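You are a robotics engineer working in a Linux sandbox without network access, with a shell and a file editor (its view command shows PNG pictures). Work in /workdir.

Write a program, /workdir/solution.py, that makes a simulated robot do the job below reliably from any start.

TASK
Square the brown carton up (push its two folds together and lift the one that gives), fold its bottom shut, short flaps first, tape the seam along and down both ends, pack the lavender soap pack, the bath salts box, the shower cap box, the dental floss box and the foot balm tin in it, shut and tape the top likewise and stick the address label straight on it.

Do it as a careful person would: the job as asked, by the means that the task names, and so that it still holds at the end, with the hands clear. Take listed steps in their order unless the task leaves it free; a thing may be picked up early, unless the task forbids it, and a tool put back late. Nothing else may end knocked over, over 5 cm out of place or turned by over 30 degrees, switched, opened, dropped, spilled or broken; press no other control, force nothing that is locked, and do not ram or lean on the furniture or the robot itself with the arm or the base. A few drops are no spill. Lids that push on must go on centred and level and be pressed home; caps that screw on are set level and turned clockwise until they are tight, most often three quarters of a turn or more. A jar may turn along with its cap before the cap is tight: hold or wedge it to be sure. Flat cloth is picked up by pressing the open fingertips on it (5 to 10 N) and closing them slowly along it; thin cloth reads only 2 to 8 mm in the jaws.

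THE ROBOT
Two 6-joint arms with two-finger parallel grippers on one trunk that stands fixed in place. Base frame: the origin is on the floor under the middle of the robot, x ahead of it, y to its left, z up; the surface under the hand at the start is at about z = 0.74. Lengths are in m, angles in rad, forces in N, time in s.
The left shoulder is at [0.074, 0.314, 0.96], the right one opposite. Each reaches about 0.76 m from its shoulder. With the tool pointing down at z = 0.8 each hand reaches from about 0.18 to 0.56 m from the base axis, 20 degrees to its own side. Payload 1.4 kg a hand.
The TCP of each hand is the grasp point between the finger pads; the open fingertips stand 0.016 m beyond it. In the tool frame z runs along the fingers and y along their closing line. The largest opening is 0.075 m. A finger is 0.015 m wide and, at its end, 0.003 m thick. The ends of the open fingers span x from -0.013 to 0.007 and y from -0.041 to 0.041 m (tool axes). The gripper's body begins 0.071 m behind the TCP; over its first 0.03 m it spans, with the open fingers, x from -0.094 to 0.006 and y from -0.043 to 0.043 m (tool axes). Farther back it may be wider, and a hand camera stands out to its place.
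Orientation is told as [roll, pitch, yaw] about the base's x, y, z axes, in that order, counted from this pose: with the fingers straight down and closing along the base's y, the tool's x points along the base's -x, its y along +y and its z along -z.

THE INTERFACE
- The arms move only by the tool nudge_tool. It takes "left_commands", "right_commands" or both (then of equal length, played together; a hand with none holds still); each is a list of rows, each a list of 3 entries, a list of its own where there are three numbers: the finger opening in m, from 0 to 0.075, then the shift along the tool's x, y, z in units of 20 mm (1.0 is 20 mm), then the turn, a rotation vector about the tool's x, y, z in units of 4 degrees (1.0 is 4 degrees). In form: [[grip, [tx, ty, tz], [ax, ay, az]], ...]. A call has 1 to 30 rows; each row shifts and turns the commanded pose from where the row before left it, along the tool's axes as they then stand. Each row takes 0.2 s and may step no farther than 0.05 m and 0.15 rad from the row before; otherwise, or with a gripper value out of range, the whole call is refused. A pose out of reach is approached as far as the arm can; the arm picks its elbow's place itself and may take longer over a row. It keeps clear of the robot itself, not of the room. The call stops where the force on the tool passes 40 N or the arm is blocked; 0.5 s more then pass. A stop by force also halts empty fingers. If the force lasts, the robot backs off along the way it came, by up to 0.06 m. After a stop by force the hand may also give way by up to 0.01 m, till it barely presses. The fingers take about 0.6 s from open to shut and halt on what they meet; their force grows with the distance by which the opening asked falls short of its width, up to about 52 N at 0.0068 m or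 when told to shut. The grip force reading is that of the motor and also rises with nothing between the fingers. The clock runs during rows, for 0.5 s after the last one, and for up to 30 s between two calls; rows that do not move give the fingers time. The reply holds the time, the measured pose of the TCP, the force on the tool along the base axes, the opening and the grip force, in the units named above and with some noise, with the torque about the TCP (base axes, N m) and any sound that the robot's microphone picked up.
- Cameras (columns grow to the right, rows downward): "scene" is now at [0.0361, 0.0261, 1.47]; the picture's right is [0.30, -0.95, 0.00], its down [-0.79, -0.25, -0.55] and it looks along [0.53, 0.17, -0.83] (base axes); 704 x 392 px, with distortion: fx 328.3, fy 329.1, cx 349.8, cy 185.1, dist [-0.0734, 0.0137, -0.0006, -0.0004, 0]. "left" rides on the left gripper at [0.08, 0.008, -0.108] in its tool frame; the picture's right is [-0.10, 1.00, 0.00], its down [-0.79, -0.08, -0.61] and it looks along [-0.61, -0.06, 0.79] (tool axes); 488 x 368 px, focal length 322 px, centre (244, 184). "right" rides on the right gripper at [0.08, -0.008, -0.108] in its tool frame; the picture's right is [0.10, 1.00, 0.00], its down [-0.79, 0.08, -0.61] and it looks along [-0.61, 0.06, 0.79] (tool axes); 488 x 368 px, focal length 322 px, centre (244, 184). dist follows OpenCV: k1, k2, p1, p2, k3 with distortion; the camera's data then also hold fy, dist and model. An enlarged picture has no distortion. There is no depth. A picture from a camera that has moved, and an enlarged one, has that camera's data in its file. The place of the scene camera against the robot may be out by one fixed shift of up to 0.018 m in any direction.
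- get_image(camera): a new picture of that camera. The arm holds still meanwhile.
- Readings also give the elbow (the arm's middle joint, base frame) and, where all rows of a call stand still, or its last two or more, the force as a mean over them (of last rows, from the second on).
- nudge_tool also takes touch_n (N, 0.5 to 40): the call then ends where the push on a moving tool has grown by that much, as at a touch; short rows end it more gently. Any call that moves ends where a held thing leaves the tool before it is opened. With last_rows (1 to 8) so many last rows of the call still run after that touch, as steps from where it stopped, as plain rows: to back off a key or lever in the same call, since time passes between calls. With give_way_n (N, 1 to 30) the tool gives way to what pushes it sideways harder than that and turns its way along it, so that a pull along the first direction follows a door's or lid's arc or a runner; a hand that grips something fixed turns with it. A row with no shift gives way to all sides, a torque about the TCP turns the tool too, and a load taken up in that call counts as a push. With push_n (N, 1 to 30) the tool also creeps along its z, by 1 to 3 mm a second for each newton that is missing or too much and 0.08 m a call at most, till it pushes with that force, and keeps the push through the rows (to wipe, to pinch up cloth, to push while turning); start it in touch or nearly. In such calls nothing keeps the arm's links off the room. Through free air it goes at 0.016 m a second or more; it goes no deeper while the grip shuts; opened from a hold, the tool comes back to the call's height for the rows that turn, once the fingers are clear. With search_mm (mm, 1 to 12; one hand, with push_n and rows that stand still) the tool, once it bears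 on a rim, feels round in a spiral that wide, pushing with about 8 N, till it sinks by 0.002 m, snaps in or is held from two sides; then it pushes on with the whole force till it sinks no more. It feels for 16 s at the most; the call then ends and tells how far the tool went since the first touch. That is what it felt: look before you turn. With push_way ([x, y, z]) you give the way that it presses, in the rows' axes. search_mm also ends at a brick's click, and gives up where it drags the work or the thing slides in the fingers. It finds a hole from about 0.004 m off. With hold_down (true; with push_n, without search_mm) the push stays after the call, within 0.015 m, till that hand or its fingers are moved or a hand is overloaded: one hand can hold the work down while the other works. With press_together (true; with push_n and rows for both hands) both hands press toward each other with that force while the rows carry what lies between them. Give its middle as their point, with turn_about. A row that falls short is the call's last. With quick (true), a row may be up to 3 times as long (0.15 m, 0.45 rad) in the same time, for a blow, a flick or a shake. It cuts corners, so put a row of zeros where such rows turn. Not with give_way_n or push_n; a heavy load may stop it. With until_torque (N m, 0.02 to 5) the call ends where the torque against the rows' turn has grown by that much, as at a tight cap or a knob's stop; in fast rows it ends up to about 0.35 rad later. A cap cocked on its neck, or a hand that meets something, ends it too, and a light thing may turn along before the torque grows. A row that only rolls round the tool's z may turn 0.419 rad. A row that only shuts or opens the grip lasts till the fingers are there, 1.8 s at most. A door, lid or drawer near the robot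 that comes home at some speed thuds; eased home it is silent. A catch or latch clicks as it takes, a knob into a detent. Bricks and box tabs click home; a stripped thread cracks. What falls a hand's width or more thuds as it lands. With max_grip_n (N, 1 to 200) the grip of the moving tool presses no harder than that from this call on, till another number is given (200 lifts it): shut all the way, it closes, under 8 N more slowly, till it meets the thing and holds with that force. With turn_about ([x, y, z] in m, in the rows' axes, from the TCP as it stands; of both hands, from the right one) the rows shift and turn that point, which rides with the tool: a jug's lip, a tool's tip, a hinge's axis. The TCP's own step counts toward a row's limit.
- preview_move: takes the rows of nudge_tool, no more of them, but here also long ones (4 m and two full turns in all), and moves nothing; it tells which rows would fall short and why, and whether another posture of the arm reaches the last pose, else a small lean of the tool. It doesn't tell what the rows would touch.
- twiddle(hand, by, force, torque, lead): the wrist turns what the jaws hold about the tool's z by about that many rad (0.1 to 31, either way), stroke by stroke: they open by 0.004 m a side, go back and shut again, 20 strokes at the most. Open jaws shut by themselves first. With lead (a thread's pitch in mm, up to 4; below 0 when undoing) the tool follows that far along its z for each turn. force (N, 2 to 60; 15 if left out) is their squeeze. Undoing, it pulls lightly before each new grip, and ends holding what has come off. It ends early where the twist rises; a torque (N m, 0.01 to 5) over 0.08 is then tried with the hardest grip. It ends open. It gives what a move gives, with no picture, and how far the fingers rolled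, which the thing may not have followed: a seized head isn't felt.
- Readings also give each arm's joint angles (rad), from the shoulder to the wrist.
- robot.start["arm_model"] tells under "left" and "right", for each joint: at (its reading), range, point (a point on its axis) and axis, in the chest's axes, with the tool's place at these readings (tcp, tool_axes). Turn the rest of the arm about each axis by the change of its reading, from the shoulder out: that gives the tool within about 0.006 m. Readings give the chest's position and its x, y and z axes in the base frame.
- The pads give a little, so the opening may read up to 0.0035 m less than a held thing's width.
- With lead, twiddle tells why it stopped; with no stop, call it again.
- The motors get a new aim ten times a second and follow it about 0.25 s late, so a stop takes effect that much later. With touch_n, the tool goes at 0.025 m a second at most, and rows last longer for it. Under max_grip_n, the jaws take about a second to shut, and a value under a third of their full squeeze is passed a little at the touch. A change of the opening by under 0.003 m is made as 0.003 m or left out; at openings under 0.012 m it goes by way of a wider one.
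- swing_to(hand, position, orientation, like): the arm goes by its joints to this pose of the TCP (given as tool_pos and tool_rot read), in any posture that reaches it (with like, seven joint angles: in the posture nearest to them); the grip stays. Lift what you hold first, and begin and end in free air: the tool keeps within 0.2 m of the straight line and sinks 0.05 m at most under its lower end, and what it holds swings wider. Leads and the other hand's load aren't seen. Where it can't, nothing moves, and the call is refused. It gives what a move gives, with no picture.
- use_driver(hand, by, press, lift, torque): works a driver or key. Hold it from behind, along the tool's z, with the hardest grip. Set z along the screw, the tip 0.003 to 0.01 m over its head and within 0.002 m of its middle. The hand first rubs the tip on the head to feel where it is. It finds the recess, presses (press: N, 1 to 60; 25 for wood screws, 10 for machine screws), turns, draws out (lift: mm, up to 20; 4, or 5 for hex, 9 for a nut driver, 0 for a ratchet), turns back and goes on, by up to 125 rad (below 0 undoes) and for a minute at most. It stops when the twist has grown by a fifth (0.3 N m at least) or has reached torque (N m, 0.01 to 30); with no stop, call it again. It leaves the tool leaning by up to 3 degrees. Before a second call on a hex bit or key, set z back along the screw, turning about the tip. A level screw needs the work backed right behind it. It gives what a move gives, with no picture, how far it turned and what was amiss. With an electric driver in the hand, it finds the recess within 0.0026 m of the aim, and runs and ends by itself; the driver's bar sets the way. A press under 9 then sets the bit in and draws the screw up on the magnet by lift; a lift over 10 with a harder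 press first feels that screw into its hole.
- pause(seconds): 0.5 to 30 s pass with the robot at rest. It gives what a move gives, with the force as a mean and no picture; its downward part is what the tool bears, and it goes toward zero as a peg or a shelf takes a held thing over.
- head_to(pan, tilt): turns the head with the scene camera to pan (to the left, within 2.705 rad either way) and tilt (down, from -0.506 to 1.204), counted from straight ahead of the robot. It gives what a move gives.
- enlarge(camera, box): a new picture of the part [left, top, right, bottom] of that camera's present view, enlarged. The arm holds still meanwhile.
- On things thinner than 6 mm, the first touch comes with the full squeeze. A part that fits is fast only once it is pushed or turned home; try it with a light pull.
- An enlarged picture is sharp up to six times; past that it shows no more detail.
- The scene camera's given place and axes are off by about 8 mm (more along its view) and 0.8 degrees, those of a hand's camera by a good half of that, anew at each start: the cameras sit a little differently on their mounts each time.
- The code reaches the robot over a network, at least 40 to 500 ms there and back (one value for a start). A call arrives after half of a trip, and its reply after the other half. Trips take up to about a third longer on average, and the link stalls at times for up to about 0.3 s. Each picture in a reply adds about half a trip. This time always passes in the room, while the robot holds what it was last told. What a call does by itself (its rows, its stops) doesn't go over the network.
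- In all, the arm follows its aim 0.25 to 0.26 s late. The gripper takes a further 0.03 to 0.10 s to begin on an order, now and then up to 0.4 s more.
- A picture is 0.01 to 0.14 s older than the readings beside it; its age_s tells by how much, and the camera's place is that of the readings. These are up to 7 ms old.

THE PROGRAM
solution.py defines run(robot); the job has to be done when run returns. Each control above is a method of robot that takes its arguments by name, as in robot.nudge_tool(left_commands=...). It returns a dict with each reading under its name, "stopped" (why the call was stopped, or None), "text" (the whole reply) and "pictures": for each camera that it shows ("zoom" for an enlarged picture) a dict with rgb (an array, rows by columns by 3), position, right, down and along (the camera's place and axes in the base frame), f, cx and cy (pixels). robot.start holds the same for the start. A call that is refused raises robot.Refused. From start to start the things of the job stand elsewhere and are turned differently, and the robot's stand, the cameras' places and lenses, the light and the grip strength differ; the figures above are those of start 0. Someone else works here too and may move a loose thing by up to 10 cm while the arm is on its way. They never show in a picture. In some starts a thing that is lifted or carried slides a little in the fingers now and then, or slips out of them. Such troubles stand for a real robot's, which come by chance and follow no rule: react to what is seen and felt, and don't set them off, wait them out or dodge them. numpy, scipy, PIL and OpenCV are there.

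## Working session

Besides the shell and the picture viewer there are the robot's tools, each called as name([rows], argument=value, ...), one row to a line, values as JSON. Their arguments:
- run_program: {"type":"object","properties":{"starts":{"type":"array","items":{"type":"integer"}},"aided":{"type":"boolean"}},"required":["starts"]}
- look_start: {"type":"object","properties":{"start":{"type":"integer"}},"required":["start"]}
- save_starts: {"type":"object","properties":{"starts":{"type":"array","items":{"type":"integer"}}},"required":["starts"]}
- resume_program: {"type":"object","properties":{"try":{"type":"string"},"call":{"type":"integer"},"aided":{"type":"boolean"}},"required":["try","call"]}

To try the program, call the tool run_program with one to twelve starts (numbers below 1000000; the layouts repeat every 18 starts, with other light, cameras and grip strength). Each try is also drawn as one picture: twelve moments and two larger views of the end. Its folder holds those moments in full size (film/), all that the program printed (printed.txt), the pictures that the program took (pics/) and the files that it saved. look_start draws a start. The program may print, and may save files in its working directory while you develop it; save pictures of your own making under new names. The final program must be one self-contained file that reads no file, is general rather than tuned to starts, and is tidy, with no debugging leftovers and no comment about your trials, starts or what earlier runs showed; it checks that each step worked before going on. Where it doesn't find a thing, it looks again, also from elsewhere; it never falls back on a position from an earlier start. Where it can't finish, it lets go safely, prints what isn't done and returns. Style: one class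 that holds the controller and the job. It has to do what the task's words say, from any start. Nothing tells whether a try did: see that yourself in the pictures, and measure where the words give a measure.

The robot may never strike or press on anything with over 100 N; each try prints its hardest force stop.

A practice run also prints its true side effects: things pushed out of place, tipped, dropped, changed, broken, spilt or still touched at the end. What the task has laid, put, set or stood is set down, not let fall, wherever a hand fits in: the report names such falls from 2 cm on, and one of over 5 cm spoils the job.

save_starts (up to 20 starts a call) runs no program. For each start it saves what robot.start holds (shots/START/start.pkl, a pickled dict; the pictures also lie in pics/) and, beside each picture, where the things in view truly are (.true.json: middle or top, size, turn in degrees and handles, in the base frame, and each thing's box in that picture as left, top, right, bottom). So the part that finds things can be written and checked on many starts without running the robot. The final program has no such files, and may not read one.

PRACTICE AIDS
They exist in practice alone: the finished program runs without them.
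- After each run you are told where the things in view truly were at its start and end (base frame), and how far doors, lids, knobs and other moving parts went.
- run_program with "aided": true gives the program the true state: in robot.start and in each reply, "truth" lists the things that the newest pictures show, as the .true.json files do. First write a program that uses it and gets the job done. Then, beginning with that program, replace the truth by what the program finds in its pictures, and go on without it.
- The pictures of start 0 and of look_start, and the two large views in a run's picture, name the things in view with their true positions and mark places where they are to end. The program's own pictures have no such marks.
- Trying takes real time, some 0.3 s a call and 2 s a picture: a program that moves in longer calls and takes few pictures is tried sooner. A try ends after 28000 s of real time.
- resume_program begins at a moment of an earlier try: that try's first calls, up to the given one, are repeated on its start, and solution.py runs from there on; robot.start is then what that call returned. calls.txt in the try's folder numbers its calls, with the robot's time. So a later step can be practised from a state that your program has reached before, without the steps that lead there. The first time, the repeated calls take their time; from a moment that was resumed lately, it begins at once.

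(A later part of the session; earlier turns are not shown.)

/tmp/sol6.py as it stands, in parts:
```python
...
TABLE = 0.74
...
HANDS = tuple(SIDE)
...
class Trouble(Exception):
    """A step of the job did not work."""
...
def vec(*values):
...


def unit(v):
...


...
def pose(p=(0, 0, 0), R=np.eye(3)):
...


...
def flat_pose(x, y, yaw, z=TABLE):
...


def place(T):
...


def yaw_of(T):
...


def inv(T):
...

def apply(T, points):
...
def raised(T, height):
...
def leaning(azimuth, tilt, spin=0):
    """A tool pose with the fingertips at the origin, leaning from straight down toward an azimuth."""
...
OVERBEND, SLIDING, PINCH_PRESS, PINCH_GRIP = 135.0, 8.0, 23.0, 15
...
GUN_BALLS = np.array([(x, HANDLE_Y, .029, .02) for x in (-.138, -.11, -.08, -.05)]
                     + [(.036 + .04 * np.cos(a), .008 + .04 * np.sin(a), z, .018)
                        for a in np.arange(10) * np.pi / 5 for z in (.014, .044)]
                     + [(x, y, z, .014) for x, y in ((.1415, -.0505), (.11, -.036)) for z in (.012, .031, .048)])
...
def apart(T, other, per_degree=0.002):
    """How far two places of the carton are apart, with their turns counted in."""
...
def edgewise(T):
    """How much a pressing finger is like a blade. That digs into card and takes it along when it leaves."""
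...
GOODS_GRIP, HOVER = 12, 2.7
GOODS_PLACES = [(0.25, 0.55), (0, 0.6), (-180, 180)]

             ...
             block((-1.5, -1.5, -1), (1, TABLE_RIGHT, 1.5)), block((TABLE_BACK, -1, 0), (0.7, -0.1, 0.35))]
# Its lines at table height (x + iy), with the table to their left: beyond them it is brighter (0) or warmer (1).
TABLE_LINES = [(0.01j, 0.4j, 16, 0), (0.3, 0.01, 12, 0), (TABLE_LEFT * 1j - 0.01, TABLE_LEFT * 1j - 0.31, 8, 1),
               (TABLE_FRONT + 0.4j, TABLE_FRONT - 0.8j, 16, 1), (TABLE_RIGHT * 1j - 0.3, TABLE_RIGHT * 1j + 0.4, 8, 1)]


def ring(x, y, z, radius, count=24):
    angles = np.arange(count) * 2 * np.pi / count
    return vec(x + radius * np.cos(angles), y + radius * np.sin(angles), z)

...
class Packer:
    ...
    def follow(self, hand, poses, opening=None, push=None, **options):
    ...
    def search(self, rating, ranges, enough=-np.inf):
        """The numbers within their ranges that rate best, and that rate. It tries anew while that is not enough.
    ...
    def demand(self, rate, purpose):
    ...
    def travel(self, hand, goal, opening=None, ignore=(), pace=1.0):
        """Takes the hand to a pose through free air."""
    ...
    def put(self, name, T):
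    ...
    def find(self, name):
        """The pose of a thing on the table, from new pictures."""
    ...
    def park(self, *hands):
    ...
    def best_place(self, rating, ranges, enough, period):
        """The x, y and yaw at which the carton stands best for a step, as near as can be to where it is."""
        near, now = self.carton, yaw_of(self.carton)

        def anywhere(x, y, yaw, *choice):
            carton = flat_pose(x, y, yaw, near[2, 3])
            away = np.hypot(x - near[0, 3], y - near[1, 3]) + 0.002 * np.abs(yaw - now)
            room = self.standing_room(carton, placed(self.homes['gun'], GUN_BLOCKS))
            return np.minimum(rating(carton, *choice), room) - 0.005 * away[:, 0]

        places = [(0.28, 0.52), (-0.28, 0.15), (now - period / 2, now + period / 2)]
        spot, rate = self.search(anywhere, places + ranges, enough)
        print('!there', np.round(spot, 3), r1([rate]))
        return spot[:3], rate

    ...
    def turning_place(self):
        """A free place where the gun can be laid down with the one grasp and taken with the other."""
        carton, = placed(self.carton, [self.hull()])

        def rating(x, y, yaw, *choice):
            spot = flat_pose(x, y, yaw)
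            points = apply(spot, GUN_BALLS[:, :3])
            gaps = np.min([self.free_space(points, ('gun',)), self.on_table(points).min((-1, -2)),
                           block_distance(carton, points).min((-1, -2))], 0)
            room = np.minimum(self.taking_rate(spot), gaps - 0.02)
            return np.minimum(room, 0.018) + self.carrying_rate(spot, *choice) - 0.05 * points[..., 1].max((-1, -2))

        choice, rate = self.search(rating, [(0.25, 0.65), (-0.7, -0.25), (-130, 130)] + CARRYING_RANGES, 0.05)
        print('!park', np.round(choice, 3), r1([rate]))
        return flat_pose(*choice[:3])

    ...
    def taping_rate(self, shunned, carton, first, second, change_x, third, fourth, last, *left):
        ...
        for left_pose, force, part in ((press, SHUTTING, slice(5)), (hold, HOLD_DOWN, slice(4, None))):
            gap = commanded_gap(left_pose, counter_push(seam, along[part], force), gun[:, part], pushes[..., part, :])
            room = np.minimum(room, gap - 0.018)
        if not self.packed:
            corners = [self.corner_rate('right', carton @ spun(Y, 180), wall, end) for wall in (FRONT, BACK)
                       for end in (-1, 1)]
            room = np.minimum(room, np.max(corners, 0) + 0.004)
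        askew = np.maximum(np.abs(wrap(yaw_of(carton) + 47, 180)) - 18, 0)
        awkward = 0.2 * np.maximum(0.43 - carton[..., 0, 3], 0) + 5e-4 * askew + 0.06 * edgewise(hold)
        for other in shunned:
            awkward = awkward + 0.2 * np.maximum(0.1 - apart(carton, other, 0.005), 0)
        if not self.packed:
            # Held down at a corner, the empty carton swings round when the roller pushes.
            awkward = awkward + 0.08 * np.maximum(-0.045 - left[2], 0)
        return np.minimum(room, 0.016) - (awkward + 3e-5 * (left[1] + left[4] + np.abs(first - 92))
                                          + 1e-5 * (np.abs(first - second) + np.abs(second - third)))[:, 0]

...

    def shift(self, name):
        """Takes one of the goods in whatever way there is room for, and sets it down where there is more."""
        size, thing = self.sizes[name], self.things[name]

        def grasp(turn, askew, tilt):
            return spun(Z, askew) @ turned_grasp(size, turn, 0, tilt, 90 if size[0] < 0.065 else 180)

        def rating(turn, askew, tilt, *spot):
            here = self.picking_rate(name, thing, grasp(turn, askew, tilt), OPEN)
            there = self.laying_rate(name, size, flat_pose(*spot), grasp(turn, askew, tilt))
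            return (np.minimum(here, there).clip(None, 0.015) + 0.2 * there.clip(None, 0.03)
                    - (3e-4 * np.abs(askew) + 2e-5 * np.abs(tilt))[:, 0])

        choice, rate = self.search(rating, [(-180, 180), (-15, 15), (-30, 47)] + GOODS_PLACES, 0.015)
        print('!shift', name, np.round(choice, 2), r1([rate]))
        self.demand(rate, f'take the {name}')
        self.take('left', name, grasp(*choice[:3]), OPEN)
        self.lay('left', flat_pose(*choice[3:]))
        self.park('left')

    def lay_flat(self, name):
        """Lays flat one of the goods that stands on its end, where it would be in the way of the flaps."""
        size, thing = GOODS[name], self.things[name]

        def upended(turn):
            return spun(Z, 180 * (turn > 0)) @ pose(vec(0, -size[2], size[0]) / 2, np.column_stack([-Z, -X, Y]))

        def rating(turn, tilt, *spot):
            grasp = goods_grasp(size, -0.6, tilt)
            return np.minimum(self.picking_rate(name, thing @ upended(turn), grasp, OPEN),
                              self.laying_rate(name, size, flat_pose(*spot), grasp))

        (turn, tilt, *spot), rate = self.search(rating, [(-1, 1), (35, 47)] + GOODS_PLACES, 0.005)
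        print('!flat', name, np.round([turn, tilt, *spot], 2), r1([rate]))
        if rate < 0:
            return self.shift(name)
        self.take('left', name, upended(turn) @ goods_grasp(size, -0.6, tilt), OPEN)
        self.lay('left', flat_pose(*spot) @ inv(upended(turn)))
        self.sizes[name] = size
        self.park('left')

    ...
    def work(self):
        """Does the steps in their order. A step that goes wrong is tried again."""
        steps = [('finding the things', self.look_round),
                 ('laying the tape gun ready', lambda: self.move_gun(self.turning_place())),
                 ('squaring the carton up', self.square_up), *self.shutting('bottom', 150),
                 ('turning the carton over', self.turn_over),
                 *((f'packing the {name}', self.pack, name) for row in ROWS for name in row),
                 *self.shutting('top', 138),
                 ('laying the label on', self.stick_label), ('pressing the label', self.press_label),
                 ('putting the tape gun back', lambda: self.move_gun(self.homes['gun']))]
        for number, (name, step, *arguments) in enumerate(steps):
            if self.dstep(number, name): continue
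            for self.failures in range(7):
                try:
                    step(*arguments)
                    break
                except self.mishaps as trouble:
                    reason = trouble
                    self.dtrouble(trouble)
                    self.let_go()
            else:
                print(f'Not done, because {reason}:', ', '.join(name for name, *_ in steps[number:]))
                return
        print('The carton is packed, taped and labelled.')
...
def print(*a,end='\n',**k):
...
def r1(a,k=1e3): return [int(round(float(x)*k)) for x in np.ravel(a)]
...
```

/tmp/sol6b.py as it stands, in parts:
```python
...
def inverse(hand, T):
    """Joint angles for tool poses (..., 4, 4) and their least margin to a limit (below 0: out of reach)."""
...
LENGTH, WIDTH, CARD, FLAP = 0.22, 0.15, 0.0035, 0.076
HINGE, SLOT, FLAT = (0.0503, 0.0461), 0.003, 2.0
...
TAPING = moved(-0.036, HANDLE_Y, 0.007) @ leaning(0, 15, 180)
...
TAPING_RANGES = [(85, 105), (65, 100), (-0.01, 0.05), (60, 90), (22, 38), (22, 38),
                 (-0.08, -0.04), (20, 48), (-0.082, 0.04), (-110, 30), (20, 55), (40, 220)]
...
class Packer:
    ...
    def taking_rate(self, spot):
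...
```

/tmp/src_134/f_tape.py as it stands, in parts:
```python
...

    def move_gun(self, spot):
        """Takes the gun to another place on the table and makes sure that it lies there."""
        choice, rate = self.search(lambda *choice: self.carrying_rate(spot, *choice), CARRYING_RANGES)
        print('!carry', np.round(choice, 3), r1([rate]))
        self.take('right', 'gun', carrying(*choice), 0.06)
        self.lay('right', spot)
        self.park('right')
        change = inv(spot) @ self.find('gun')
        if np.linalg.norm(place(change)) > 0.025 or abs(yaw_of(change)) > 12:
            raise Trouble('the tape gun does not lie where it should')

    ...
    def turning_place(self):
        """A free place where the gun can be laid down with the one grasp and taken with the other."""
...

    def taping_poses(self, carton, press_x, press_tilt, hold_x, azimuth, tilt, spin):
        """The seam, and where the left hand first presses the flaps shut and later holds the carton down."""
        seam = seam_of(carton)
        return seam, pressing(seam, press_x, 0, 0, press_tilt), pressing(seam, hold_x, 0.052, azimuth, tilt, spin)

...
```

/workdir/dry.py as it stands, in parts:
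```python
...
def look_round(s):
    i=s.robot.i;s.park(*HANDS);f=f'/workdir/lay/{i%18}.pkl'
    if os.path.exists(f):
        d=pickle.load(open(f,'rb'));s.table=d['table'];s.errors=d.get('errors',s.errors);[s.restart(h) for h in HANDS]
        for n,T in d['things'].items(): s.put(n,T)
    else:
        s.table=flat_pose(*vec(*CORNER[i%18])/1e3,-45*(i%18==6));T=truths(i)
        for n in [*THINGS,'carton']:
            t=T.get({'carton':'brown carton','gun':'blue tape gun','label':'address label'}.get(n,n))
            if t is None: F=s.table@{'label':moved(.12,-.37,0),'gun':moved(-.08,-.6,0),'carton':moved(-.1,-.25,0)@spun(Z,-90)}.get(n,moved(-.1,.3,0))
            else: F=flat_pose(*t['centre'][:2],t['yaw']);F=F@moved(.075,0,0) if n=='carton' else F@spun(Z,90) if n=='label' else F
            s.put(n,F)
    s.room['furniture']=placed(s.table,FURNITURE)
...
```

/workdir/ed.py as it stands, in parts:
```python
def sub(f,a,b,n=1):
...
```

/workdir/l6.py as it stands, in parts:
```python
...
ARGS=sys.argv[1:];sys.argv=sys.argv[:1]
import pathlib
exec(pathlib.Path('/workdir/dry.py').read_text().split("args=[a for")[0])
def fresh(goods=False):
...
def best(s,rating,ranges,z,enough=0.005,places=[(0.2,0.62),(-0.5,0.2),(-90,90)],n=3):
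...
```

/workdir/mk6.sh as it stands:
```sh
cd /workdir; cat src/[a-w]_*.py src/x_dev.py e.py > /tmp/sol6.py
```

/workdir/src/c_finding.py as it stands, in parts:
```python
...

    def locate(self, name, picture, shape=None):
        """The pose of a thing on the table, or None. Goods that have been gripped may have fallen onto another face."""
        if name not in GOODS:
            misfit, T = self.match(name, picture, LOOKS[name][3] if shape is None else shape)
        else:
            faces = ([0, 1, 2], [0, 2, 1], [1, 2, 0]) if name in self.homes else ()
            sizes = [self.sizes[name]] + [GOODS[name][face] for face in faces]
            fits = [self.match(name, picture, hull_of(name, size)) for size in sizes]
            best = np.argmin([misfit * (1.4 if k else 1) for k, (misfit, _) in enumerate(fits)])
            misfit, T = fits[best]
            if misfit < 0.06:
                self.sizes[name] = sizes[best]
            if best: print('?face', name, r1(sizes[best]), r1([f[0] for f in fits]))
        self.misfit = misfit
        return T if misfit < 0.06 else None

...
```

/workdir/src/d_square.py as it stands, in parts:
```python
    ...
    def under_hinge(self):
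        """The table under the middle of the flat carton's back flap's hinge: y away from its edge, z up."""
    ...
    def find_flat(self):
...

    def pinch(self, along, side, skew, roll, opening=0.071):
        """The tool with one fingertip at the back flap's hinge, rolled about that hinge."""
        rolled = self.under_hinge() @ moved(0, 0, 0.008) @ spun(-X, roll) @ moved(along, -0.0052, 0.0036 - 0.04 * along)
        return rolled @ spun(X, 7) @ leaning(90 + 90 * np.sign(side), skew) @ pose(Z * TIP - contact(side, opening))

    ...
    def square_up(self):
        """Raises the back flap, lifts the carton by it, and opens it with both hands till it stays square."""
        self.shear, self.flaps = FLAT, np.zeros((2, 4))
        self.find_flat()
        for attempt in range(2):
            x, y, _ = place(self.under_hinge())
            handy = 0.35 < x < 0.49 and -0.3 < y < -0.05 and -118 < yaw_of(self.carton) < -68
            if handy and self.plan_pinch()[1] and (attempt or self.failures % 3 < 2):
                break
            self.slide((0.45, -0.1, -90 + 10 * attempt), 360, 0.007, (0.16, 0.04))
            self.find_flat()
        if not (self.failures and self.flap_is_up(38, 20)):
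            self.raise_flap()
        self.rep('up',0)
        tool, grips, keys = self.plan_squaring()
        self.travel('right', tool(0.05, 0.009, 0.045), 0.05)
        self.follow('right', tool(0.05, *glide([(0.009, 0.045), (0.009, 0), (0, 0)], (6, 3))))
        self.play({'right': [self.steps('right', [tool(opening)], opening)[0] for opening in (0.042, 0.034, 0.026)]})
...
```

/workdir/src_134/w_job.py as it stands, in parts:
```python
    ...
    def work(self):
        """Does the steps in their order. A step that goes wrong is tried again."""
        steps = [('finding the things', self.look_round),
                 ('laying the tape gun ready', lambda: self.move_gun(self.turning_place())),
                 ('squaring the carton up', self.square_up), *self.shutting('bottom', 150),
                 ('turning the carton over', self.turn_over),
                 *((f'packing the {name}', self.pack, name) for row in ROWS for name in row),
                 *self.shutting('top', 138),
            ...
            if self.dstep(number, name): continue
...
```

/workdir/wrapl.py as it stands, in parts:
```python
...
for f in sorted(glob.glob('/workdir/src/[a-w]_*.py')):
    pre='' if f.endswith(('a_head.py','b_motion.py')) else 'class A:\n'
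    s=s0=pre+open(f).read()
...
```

```bash
cd /workdir && cat > /tmp/p.py <<'E'
from ed import *
sub('a_head.py','''# Its lines at table height''','''# Where the goods are set aside, in this order, and where the flat carton goes, if it has to be worked in their place.
ASIDE = {'foot balm tin': (-0.118, 0.325), 'dental floss box': (-0.168, 0.375), 'lavender soap pack': (-0.265, 0.374),
         'bath salts box': (-0.2, 0.308), 'shower cap box': (-0.282, 0.303)}
BEFORE_COLUMN = flat_pose(-0.143, 0.085, -90, 0)
# Its lines at table height''')
sub('a_head.py','''# Where the goods are set aside, in this order, and where the flat carton goes, if it has to be worked in their place.
ASIDE = {'foot balm tin': (-0.118, 0.325), 'dental floss box': (-0.168, 0.375), 'lavender soap pack': (-0.265, 0.374),
         'bath salts box': (-0.2, 0.308), 'shower cap box': (-0.282, 0.303)}
BEFORE_COLUMN = flat_pose(-0.143, 0.085, -90, 0)
''','')
sub('a_head.py','''TABLE_RIGHT * 1j + 0.4, 8, 1)]
''','''TABLE_RIGHT * 1j + 0.4, 8, 1)]
# Where the flat carton goes if it has to be worked before the column, and where the goods are set aside for that.
BEFORE_COLUMN = flat_pose(-0.143, 0.085, -90, 0)
ASIDE = {'foot balm tin': (-0.118, 0.325), 'dental floss box': (-0.168, 0.375), 'lavender soap pack': (-0.265, 0.374),
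         'bath salts box': (-0.2, 0.308), 'shower cap box': (-0.282, 0.303)}
''')
sub('a_head.py','GOODS_PLACES = [(0.25, 0.55), (0, 0.6), (-180, 180)]','GOODS_PLACES = (0.25, 0.55), (0, 0.6), (-180, 180)')
sub('g_pack.py','''    def shift(self, name):''','''    def shift(self, name, places=GOODS_PLACES):''')
sub('g_pack.py','(-30, 47)] + GOODS_PLACES, 0.015)','(-30, 47), *places], 0.015)')
sub('g_pack.py','(35, 47)] + GOODS_PLACES, 0.005)','(35, 47), *GOODS_PLACES], 0.005)')
sub('d_square.py','''    def pinch(self, along''','''    def pull(self, goal):
        """The left hand presses on the end of the flat carton that lies toward a goal, and pulls it there."""
        end = -0.155 * np.sign(apply(inv(self.carton), place(goal))[0] * -1) * X
        start, finish = apply(self.carton, end), apply(goal, end)
        points = np.linspace(start, finish, 30) * (1, 1, 0) + (TABLE + 0.007) * Z

        def rating(*lean):
            poses = raised(pose(points[[0, 0, 15, -1, -1]]), vec(0.04, 0, 0, 0, 0.04)) @ leaning(*lean)
            return np.minimum(self.rate('left', poses, push=-SLIDING * Z, opening=0), 0.02) - 1e-4 * lean[1][:, 0]

        lean, rate = self.search(rating, [(-180, 180), (0, 40), (-180, 180)], 0.005)
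        print('!pull', r1(start), r1(finish), r1(lean, 1), r1([rate]))
        self.demand(rate, 'pull the carton out')
        poses = pose(points) @ leaning(*lean)
        self.travel('left', raised(poses[0], 0.04), 0)
        self.follow('left', raised(poses[0], vec(0.025, 0.012, 0.004, 0)))
        self.follow('left', poses[[0, 0]], push=-SLIDING * Z)
        self.follow('left', poses, push=SLIDING * (0.3 * unit(points[1] - points[0]) - Z))
        self.follow('left', raised(poses[-1], vec(0, 0, 0.015, 0.04)))
        self.put('carton', goal)

    def make_room(self):
        """Where the robot faces the column, sets the goods before it aside and draws the carton into their place."""
        goal = self.table @ BEFORE_COLUMN
        if goal[1, 3] > 0:
            return
        for name, spot in ASIDE.items():
            spot, leeway = apply(self.table, (*spot, 0)), 0.008 * (1 + self.failures)
            if np.linalg.norm(place(self.find(name)) - spot) > 0.015 + leeway:
                self.shift(name, [*(spot[:2, None] + (-leeway, leeway)), (-180, 180)])
        self.find_flat()
        if apart(self.things['carton'], goal, 0) > 0.06:
            self.pull(goal)
        self.look_round()
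        if apart(self.things['carton'], goal, 0) > 0.06:
            raise Trouble('the carton does not come along')

    def pinch(self, along''')
sub('d_square.py','-0.155 * np.sign(apply(inv(self.carton), place(goal))[0] * -1) * X','0.155 * np.sign(apply(inv(self.carton), place(goal))) * X')
sub('d_square.py','''            x, y, _ = place(self.under_hinge())
            handy = 0.35 < x < 0.49 and -0.3 < y < -0.05 and -118 < yaw_of(self.carton) < -68
''','''            x, y = apply(self.under_hinge(), -0.11 * Y)[0], self.under_hinge()[1, 3]
            handy = 0.24 < x < 0.385 and -0.3 < y < -0.05 and -28 < yaw_of(self.carton) - along_table < 22
''')
sub('d_square.py','''        self.find_flat()
        for attempt in range(2):''','''        self.find_flat()
        along_table = yaw_of(self.table) - 90
        for attempt in range(2):''')
sub('d_square.py','(0.45, -0.1, -90 + 10 * attempt)','(0.45, -0.1, along_table + 10 * attempt)')
sub('w_job.py','''self.look_round),
''','''self.look_round), ('making room', self.make_room),
''')
sub('f_tape.py','''            spot = flat_pose(x, y, yaw)
            points = apply(spot, GUN_BALLS[:, :3])''','''            spot = self.table @ flat_pose(x, y, yaw, 0)
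            points = apply(spot, GUN_BALLS[:, :3])''')
sub('f_tape.py','[(0.25, 0.65), (-0.7, -0.25), (-130, 130)]','[(-0.3, 0.1), (-0.78, -0.35), (-130, 130)]')
sub('f_tape.py','return flat_pose(*choice[:3])','return self.table @ flat_pose(*choice[:3], 0)')
sub('f_tape.py','''        awkward = 0.2 * np.maximum(0.43 - carton[..., 0, 3], 0) + 5e-4 * askew + 0.06 * edgewise(hold)
''','''        cramped = np.maximum(min(0.43, self.table[0, 3] - 0.065) - carton[..., 0, 3], 0)
        awkward = 0.2 * cramped + 5e-4 * askew + 0.06 * edgewise(hold)
''')
sub('e_move.py','places = [(0.28, 0.52), (-0.28, 0.15),','places = [(0.28, 0.52), (-0.3, 0.15),')
E
PYTHONPATH=. python3 /tmp/p.py; ./mk6.sh; python3 - <<'E'
s=open('/workdir/dry.py').read()
s=s.replace("    i=s.robot.i;s.park(*HANDS);f=","    if s.table is not None: return s.park(*HANDS)\n    i=s.robot.i;s.park(*HANDS);f=");open('/workdir/dry.py','w').write(s)
E
SOL=/tmp/sol6.py timeout 570 python3 dry.py -q 6; grep -v '^$' /tmp/dry/6.txt | cut -c1-170 | head -120
```

```text
6 calls 546 cpu 218 drags 9 gaps 39 
# 0 finding the things t=0 cpu=0
# 1 making room t=0 cpu=0
!shift foot balm tin [ 24.94  -0.33  41.12   0.59   0.07 -41.07] [16]
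!shift dental floss box [134.26   0.39  37.14   0.6    0.14 -43.13] [-3]
!shift lavender soap pack [ 10.99   0.32   3.59   0.52   0.2  -45.04] [14]
!shift bath salts box [-122.6     4.96  -12.8     0.52    0.1  -111.03] [7]
!shift shower cap box [110.16  -0.01  33.92   0.46   0.16 -45.1 ] [1]
!pull [291, -195, 746] [521, 23, 740] [-85, 12, -45] [19]
# 2 laying the tape gun ready t=0 cpu=11
!park [   0.061   -0.691 -128.142   -0.063   18.116] [73]
!carry [-0.062 20.014] [18]
~ [-1, -1, -2, -2, 6, -1]~~ [-1, -1, -2, -2, 6, -1]
# 3 squaring the carton up t=0 cpu=12
!pinch [-9] [0, 2, 58, 59]
!pinch [-10] [0, 5, 57, 59]
!plan [-20, 82, 350, -52, 343, -118] [1, 1] [-17, 30, 23, -160, 66, 89, -40, -49, 17, 14] [11]
!grip right [-20, 2, 28] [-1, -16]
# 4 folding the short flaps of the bottom t=0 cpu=22
!here [52.061 17.833 52.    23.372] [-96]
!there [ 0.337 -0.095 81.741 63.745 23.44  52.    23.822] [11]
!drag 1 [8] left 0 [ 0.  1. 63.] [337, -95, 82] [0]
!here [53.913 23.653 56.389 24.117] [12]
# 5 folding the front flap of the bottom t=0 cpu=29
!here [ 0.445 -1.    50.022 79.845] [6]
# 6 folding the back flap of the bottom t=0 cpu=31
!here [-0.597 -0.453 73.656 80.9  ] [2]
!there [ 0.347 -0.109 85.927 -0.674 -0.388 76.    80.513] [4]
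!drag 1 [8] left 0 [ 0.    1.   -0.57] [347, -109, 86] [0]
!here [-1.    -0.85  76.    80.412] [4]
# 7 taping the bottom t=0 cpu=40
!here [91.021 91.05  -0.006 89.355 35.952 35.144 -0.052 20.     0.04  30.    20.    40.   ] [-85]
!there [  0.373  -0.287 126.325  85.693  96.966   0.045  62.945  35.926  37.743  -0.075  47.55   -0.041 -35.808  54.477  41.004] [1]
!drag 14 [6, 6] left 0 [ 0.08  1.   63.  ] [344, -222, 95] [373, -287, 126] [0]
!here [ 92.341  86.945   0.036  84.068  25.923  22.785  -0.076  33.318  -0.082   3.246  43.447 125.723] [-70]
!there [  0.373  -0.293 125.914  85.921  73.94    0.05   76.927  33.845  36.971  -0.069  45.918  -0.053 -38.859  50.945  43.98 ] [1]
!drag 1 [6] left 0 [ 0.08  1.   63.  ] [373, -293, 126] [0]
!here [ 86.206  83.521   0.041  79.397  36.578  36.558  -0.08   43.937  -0.045 -34.783  52.522  41.21 ] [3]
!there [  0.373  -0.29  125.535  86.285  65.531   0.028  68.87   34.859  37.92   -0.072  43.507  -0.051 -41.616  52.328  41.965] [2]
!canturn [6]
~ [1, 0, -1, -5, -3, 0]~~ [1, 0, -1, -5, -3, 0]~ [1, -1, -2, 1, 8, -1]~~ [1, -1, -2, 1, 8, -1]
# 8 turning the carton over t=0 cpu=113
!end [6] right 0 -1 [  0.03  48.93   0.3   -0.11 -61.27  -0.01  -0.34 -21.87   0.37  -0.08 -33.42]
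!hold [ -0.05   0.06 -50.23  51.39 130.92] [-7]
!cmdgap [7, 182, 102] stand_on_end 2200
!cmdgap [7, 182, 104] stand_on_end 2200
!cmdgap [7, 182, 104] stand_on_end 2204
!upright [13] left 2 [ -0.03  -0.8  -24.29   0.33  -0.11 -30.82]
# 9 packing the lavender soap pack t=0 cpu=125
!here [ 152.421   26.039  -60.591 -128.702    1.916  134.44 ] [11]
!here [0.392] [10]
!pack lavender soap pack [25.39  0.6  26.7  -2.56 17.25 -6.64  0.04 -0.01  2.13 -0.74] [3]
!shift lavender soap pack [ 25.66  -0.17  22.27   0.53   0.   -29.69] [9]
!pack lavender soap pack [34.05  0.31 28.11 -0.35 18.   -0.65 -0.03 -0.    0.15 -0.5 ] [10]
!lag [2, 2, -3]!lag [2, 1, -3]!lag [2, 1, -3]!lag [2, 1, -3]
# 10 packing the bath salts box t=0 cpu=133
!here [0.708] [10]
!pack bath salts box [11.8  -0.4  13.59  3.18 16.51  5.79  0.04 -0.03  4.95  0.6 ] [9]
!lag [-1, 2, -3]!lag [-2, 2, -3]!lag [-2, 7, 2]!lag [-2, 7, 2]
# 11 packing the shower cap box t=0 cpu=134
!here [0.68] [-79]
!there [   0.325   -0.108 -145.18     0.946] [8]
!drag 1 [8, 8] left 2 [ 0.03 -1.   37.57] [320, -109, 163] [325, -108, -145] [0]
!here [0.229] [-14]
!there [  0.314  -0.112 210.159   0.636] [9]
!drag 1 [8] left 0 [ 0.    1.   12.14] [314, -112, 210] [0]
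!here [0.64] [10]
!pack shower cap box [68.33 -0.6  40.67  0.2  16.99 10.   -0.05 -0.01  1.63 -0.78] [8]
!lag [2, 2, -4]!lag [2, 1, -3]!lag [2, 1, -3]!lag [2, 1, -3]
# 12 packing the dental floss box t=0 cpu=141
!here [0.971] [10]
!pack dental floss box [-30.27   0.33  40.83  -5.68  17.81  -0.44   0.03  -0.04  -0.95   0.83] [6]
!lag [-2, 2, -3]!lag [-2, 1, -3]!lag [-3, 7, 2]!lag [-3, 7, 2]
# 13 packing the foot balm tin t=0 cpu=142
!here [0.539] [10]
!pack foot balm tin [ 15.95   0.4   23.52 -10.71  18.    -9.81  -0.05  -0.05   0.68   0.23] [2]
!shift foot balm tin [  5.16   0.03  25.52   0.53   0.09 -25.54] [20]
!pack foot balm tin [109.84   0.07  -4.03   0.05  18.     5.06  -0.03  -0.03  -0.65   0.76] [9]
!lag [2, 3, -3]!lag [2, 2, -3]!lag [2, 2, -3]!lag [2, 2, -3]
# 14 folding the short flaps of the top t=0 cpu=146
!here [52.    24.751 57.721 12.965] [-138]
!there [   0.314   -0.114 -101.513   54.958   21.643   52.522   23.513] [11]
!drag 1 [8] left 0 [ 0.   -1.   12.14] [314, -114, -102] [0]
!here [61.133 22.109 54.579 22.339] [12]
# 15 folding the front flap of the top t=0 cpu=153
!here [-0.411 -0.606 71.533 79.808] [4]
# 16 folding the back flap of the top t=0 cpu=154
!here [-0.611  0.026 74.843 76.628] [5]
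# 17 taping the top t=0 cpu=155
!here [ 92.     92.024  -0.     90.     38.     38.     -0.061  20.      0.017  26.744  20.    144.321] [-132]
!there [  0.386  -0.3   -64.694  86.557  68.538   0.033  70.606  22.763  38.     -0.045  45.56   -0.07  -29.956  54.533  40.845] [-5]
!drag 6 [6] left 2 [ 0.08  1.   63.  ] [378, -294, 4617] [12]
!here [ 92.031  79.619   0.029  78.808  24.252  38.     -0.079  33.298  -0.08  -44.233  38.099 168.835] [-9]
!there [  0.385  -0.3   -63.793  88.263  91.829   0.044  77.598  38.     38.     -0.049  44.511  -0.082 -43.325  54.323 161.369] [-4]
!drag 3 [5] left 2 [ 0.08  1.   63.  ] [385, -301, 657] [2]
!here [ 87.216  84.74    0.032  84.089  23.048  38.     -0.054  41.635  -0.082 -43.259  41.826 172.123] [-3]
!there [  0.387  -0.3   -63.148  85.369  87.494   0.048  62.195  31.617  37.858  -0.067  47.047  -0.08  -36.708  55.    153.559] [-5]
~ [1, 0, -1, -6, -2, -2]~~ [1, 0, -1, -6, -2, -2]!cmdgap [132, 10, 162] press_on 2099
!cmdgap [173, 10, 158] press_on 2100
!cmdgap [145, 10, 149] roll 2420
!cmdgap [119, 10, 136] roll 2420
!cmdgap [96, 10, 123] roll 2420
!cmdgap [77, 10, 111] roll 2420
!cmdgap [63, 10, 100] roll 2420
!cmdgap [54, 10, 88] roll 2420
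!cmdgap [65, 10, 77] roll 2420
!cmdgap [70, 10, 65] roll 2420
!cmdgap [69, 10, 51] roll 2420
!cmdgap [68, 10, 37] roll 2420
!cmdgap [77, 10, 34] roll 2420
!cmdgap [72, 10, 33] roll 2420
!cmdgap [72, 10, 31] roll 2420
!cmdgap [71, 10, 26] roll 2420
!cmdgap [72, 10, 19] roll 2420
!cmdgap [74, 10, 13] roll 2420
!cmdgap [76, 10, 9] roll 2420
!cmdgap [80, 10, 9] roll 2420
!cmdgap [85, 10, 9] roll 2420
!cmdgap [81, 10, 9] roll 2420
!cmdgap [79, 10, 14] roll 2420
!cmdgap [74, 10, 15] roll 2420
```

```bash
cd /workdir && grep -v '^$\|cmdgap' /tmp/dry/6.txt | cut -c1-170 | tail -12; cat > /tmp/b7.py <<'E'
exec(open('/workdir/l6.py').read())
s=fresh();print('take',r1([s.taking_rate(s.things['gun'])]),inverse('right',s.things['gun']@TAPING))
s.shear=90.;s.flaps=np.array([[45,90,45,90],[90]*4],float);z=TABLE+HINGE[0]+CARD/2;s.packed={'x':0};s.carton=flat_pose(.38,-.27,-50,z)
R=list(TAPING_RANGES);exec(ARGS[0])
best(s,partial(s.taping_rate,[]),R,z,0.02,[(0.36,0.41),(-0.32,-0.25),(-70,-50)],3)
E
python3 /tmp/b7.py "R[11]=(-60,60)" > /tmp/o1 & python3 /tmp/b7.py "R[11]=(100,200);R[10]=(30,68);R[8]=(-.095,-.04)" > /tmp/o2; wait; cat /tmp/o1 /tmp/o2
```

```text
!there [  0.387  -0.3   -63.148  85.369  87.494   0.048  62.195  31.617  37.858  -0.067  47.047  -0.08  -36.708  55.    153.559] [-5]
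~ [1, -1, -2, -1, 6, -1]~~ [1, -1, -2, -1, 6, -1]
# 18 laying the label on t=0 cpu=212
!here [-40.785   0.459  30.     34.233   0.906] [1]
!there [   0.318   -0.297 -143.763   21.412   -0.957   24.256   32.736   -1.   ] [8]
!slide [  0.32  -0.3  -57.66  -0.01   0.    -0.08  -0.02  30.76  34.21  82.6    0.07  -0.04 -86.41   0.32 135.74] [9]
!here [ 9.997 -0.825 29.658 29.346  0.78 ] [9]
# 19 pressing the label t=0 cpu=216
!dab right [-20, 1] [13]
# 20 putting the tape gun back t=0 cpu=217
!carry [-0.062 19.918] [18]
~ [-1, -2, 0, 2, -4, -1]~~ [-1, -2, 0, 2, -4, -1]The carton is packed, taped and labelled.
take [20] (array([-2.3464,  0.5276,  2.2151,  0.4382,  1.3119,  1.4184]), np.float64(0.23658025937870253))
[  0.387  -0.28  -58.314  89.413  93.044   0.024  79.165  27.938  38.     -0.078  37.762  -0.079 -67.422  55.    -38.611] [-8] [-8] 8
[  0.387  -0.28  -58.43   92.21   85.649   0.021  84.411  38.     37.911  -0.064  46.438  -0.081 -67.674  54.955 -37.293] [-8] [-8] 8
[  0.389  -0.286 -55.363  91.656  95.604   0.033  70.992  35.83   38.     -0.074  36.748  -0.049 -48.753  55.     42.7  ] [-9] [-9] 8
take [20] (array([-2.3464,  0.5276,  2.2151,  0.4382,  1.3119,  1.4184]), np.float64(0.23658025937870253))
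[  0.387  -0.303 -64.626  85.148  93.948   0.023  79.281  22.462  38.     -0.07   46.433  -0.095 -40.972  61.364 139.467] [-2] [-2] 8
[  0.387  -0.304 -64.735  85.     89.862   0.016  90.     23.679  37.869  -0.065  39.167  -0.091 -40.948  58.664 144.33 ] [-1] [-1] 8
[  0.387  -0.304 -64.882  85.     88.392  -0.002  86.787  22.133  38.     -0.065  41.176  -0.094 -43.645  58.465 143.484] [-1] [-1] 8
```

```bash
cd /workdir && cat > /tmp/p.py <<'E'
from ed import *
sub('f_tape.py','''        cramped = np.maximum(min(0.43, self.table[0, 3] - 0.065) - carton[..., 0, 3], 0)
        awkward = 0.2 * cramped''','''        close = 0 if self.faces_column() else np.maximum(0.43 - carton[..., 0, 3], 0)
        awkward = 0.2 * close''')
sub('c_finding.py','''    def locate(self, name''','''    def faces_column(self):
        """Tells whether the column stands where the arms work best, so that little room is left."""
        return self.table[1, 3] < -0.1

    def locate(self, name''')
sub('d_square.py','''        goal = self.table @ BEFORE_COLUMN
        if goal[1, 3] > 0:
            return
''','''        if not self.faces_column():
            return
''')
sub('d_square.py','''        self.find_flat()
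        if apart(self.things''','''        self.find_flat()
        goal = self.table @ BEFORE_COLUMN
        if apart(self.things''')
sub('f_tape.py','''    def taping_poses(self''','''    def lay_gun_ready(self):
        """Unless the gun can be taken for taping as it lies, and lies out of the way, turns it round."""
        if self.taking_rate(self.things['gun']) < 0.008 or self.things['gun'][1, 3] > -0.5:
            self.move_gun(self.turning_place())
        self.homes.setdefault('gun', self.things['gun'])

    def taping_poses(self''')
sub('w_job.py','lambda: self.move_gun(self.turning_place())','self.lay_gun_ready')
sub('f_tape.py','''        """Takes the gun to another place on the table and makes sure that it lies there."""
''','''        """Takes the gun to a place on the table and makes sure that it lies there."""
        if self.gun_lies_at(spot):
            return
''')
sub('f_tape.py','''        change = inv(spot) @ self.find('gun')
        if np.linalg.norm(place(change)) > 0.025 or abs(yaw_of(change)) > 12:
''','''        if not self.gun_lies_at(spot):
''')
sub('f_tape.py','''    def move_gun(self''','''    def gun_lies_at(self, spot):
        change = inv(spot) @ self.find('gun')
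        return np.linalg.norm(place(change)) < 0.025 and abs(yaw_of(change)) < 12

    def move_gun(self''')
E
PYTHONPATH=. python3 /tmp/p.py; ./mk6.sh; python3 /tmp/b7.py "pass" > /tmp/o1 & python3 /tmp/b7.py "R[11]=(100,200);R[10]=(30,68);R[8]=(-.095,-.04)" > /tmp/o2; wait; cat /tmp/o1 /tmp/o2; ./mk.sh e.py
```

```text
take [20] (array([-2.3464,  0.5276,  2.2151,  0.4382,  1.3119,  1.4184]), np.float64(0.23658025937870253))
[  0.385  -0.307 -64.651  85.     86.651   0.037  82.758  37.692  37.868  -0.078  46.694  -0.078 -45.055  54.868 145.969] [-2] [2] 8
[  0.386  -0.305 -64.402  85.     79.859  -0.002  80.8    38.     38.     -0.053  45.289  -0.082 -47.225  53.634 143.336] [-2] [0] 8
[  0.387  -0.303 -63.65   85.     80.74    0.007  88.024  22.044  38.     -0.063  42.584  -0.081 -44.605  54.1   148.018] [-3] [-2] 8
take [20] (array([-2.3464,  0.5276,  2.2151,  0.4382,  1.3119,  1.4184]), np.float64(0.23658025937870253))
[  0.386  -0.304 -65.841  85.233  80.827   0.033  67.996  38.     38.     -0.08   47.135  -0.086 -43.503  65.518 141.281] [-1] [0] 8
[  0.386  -0.305 -65.914  85.     81.187   0.018  87.719  37.202  37.884  -0.063  43.851  -0.094 -48.466  58.439 147.787] [-1] [1] 8
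[  0.386  -0.305 -66.312  85.     85.843   0.001  82.224  37.699  37.735  -0.051  45.245  -0.091 -45.973  62.583 141.873] [0] [1] 8
```

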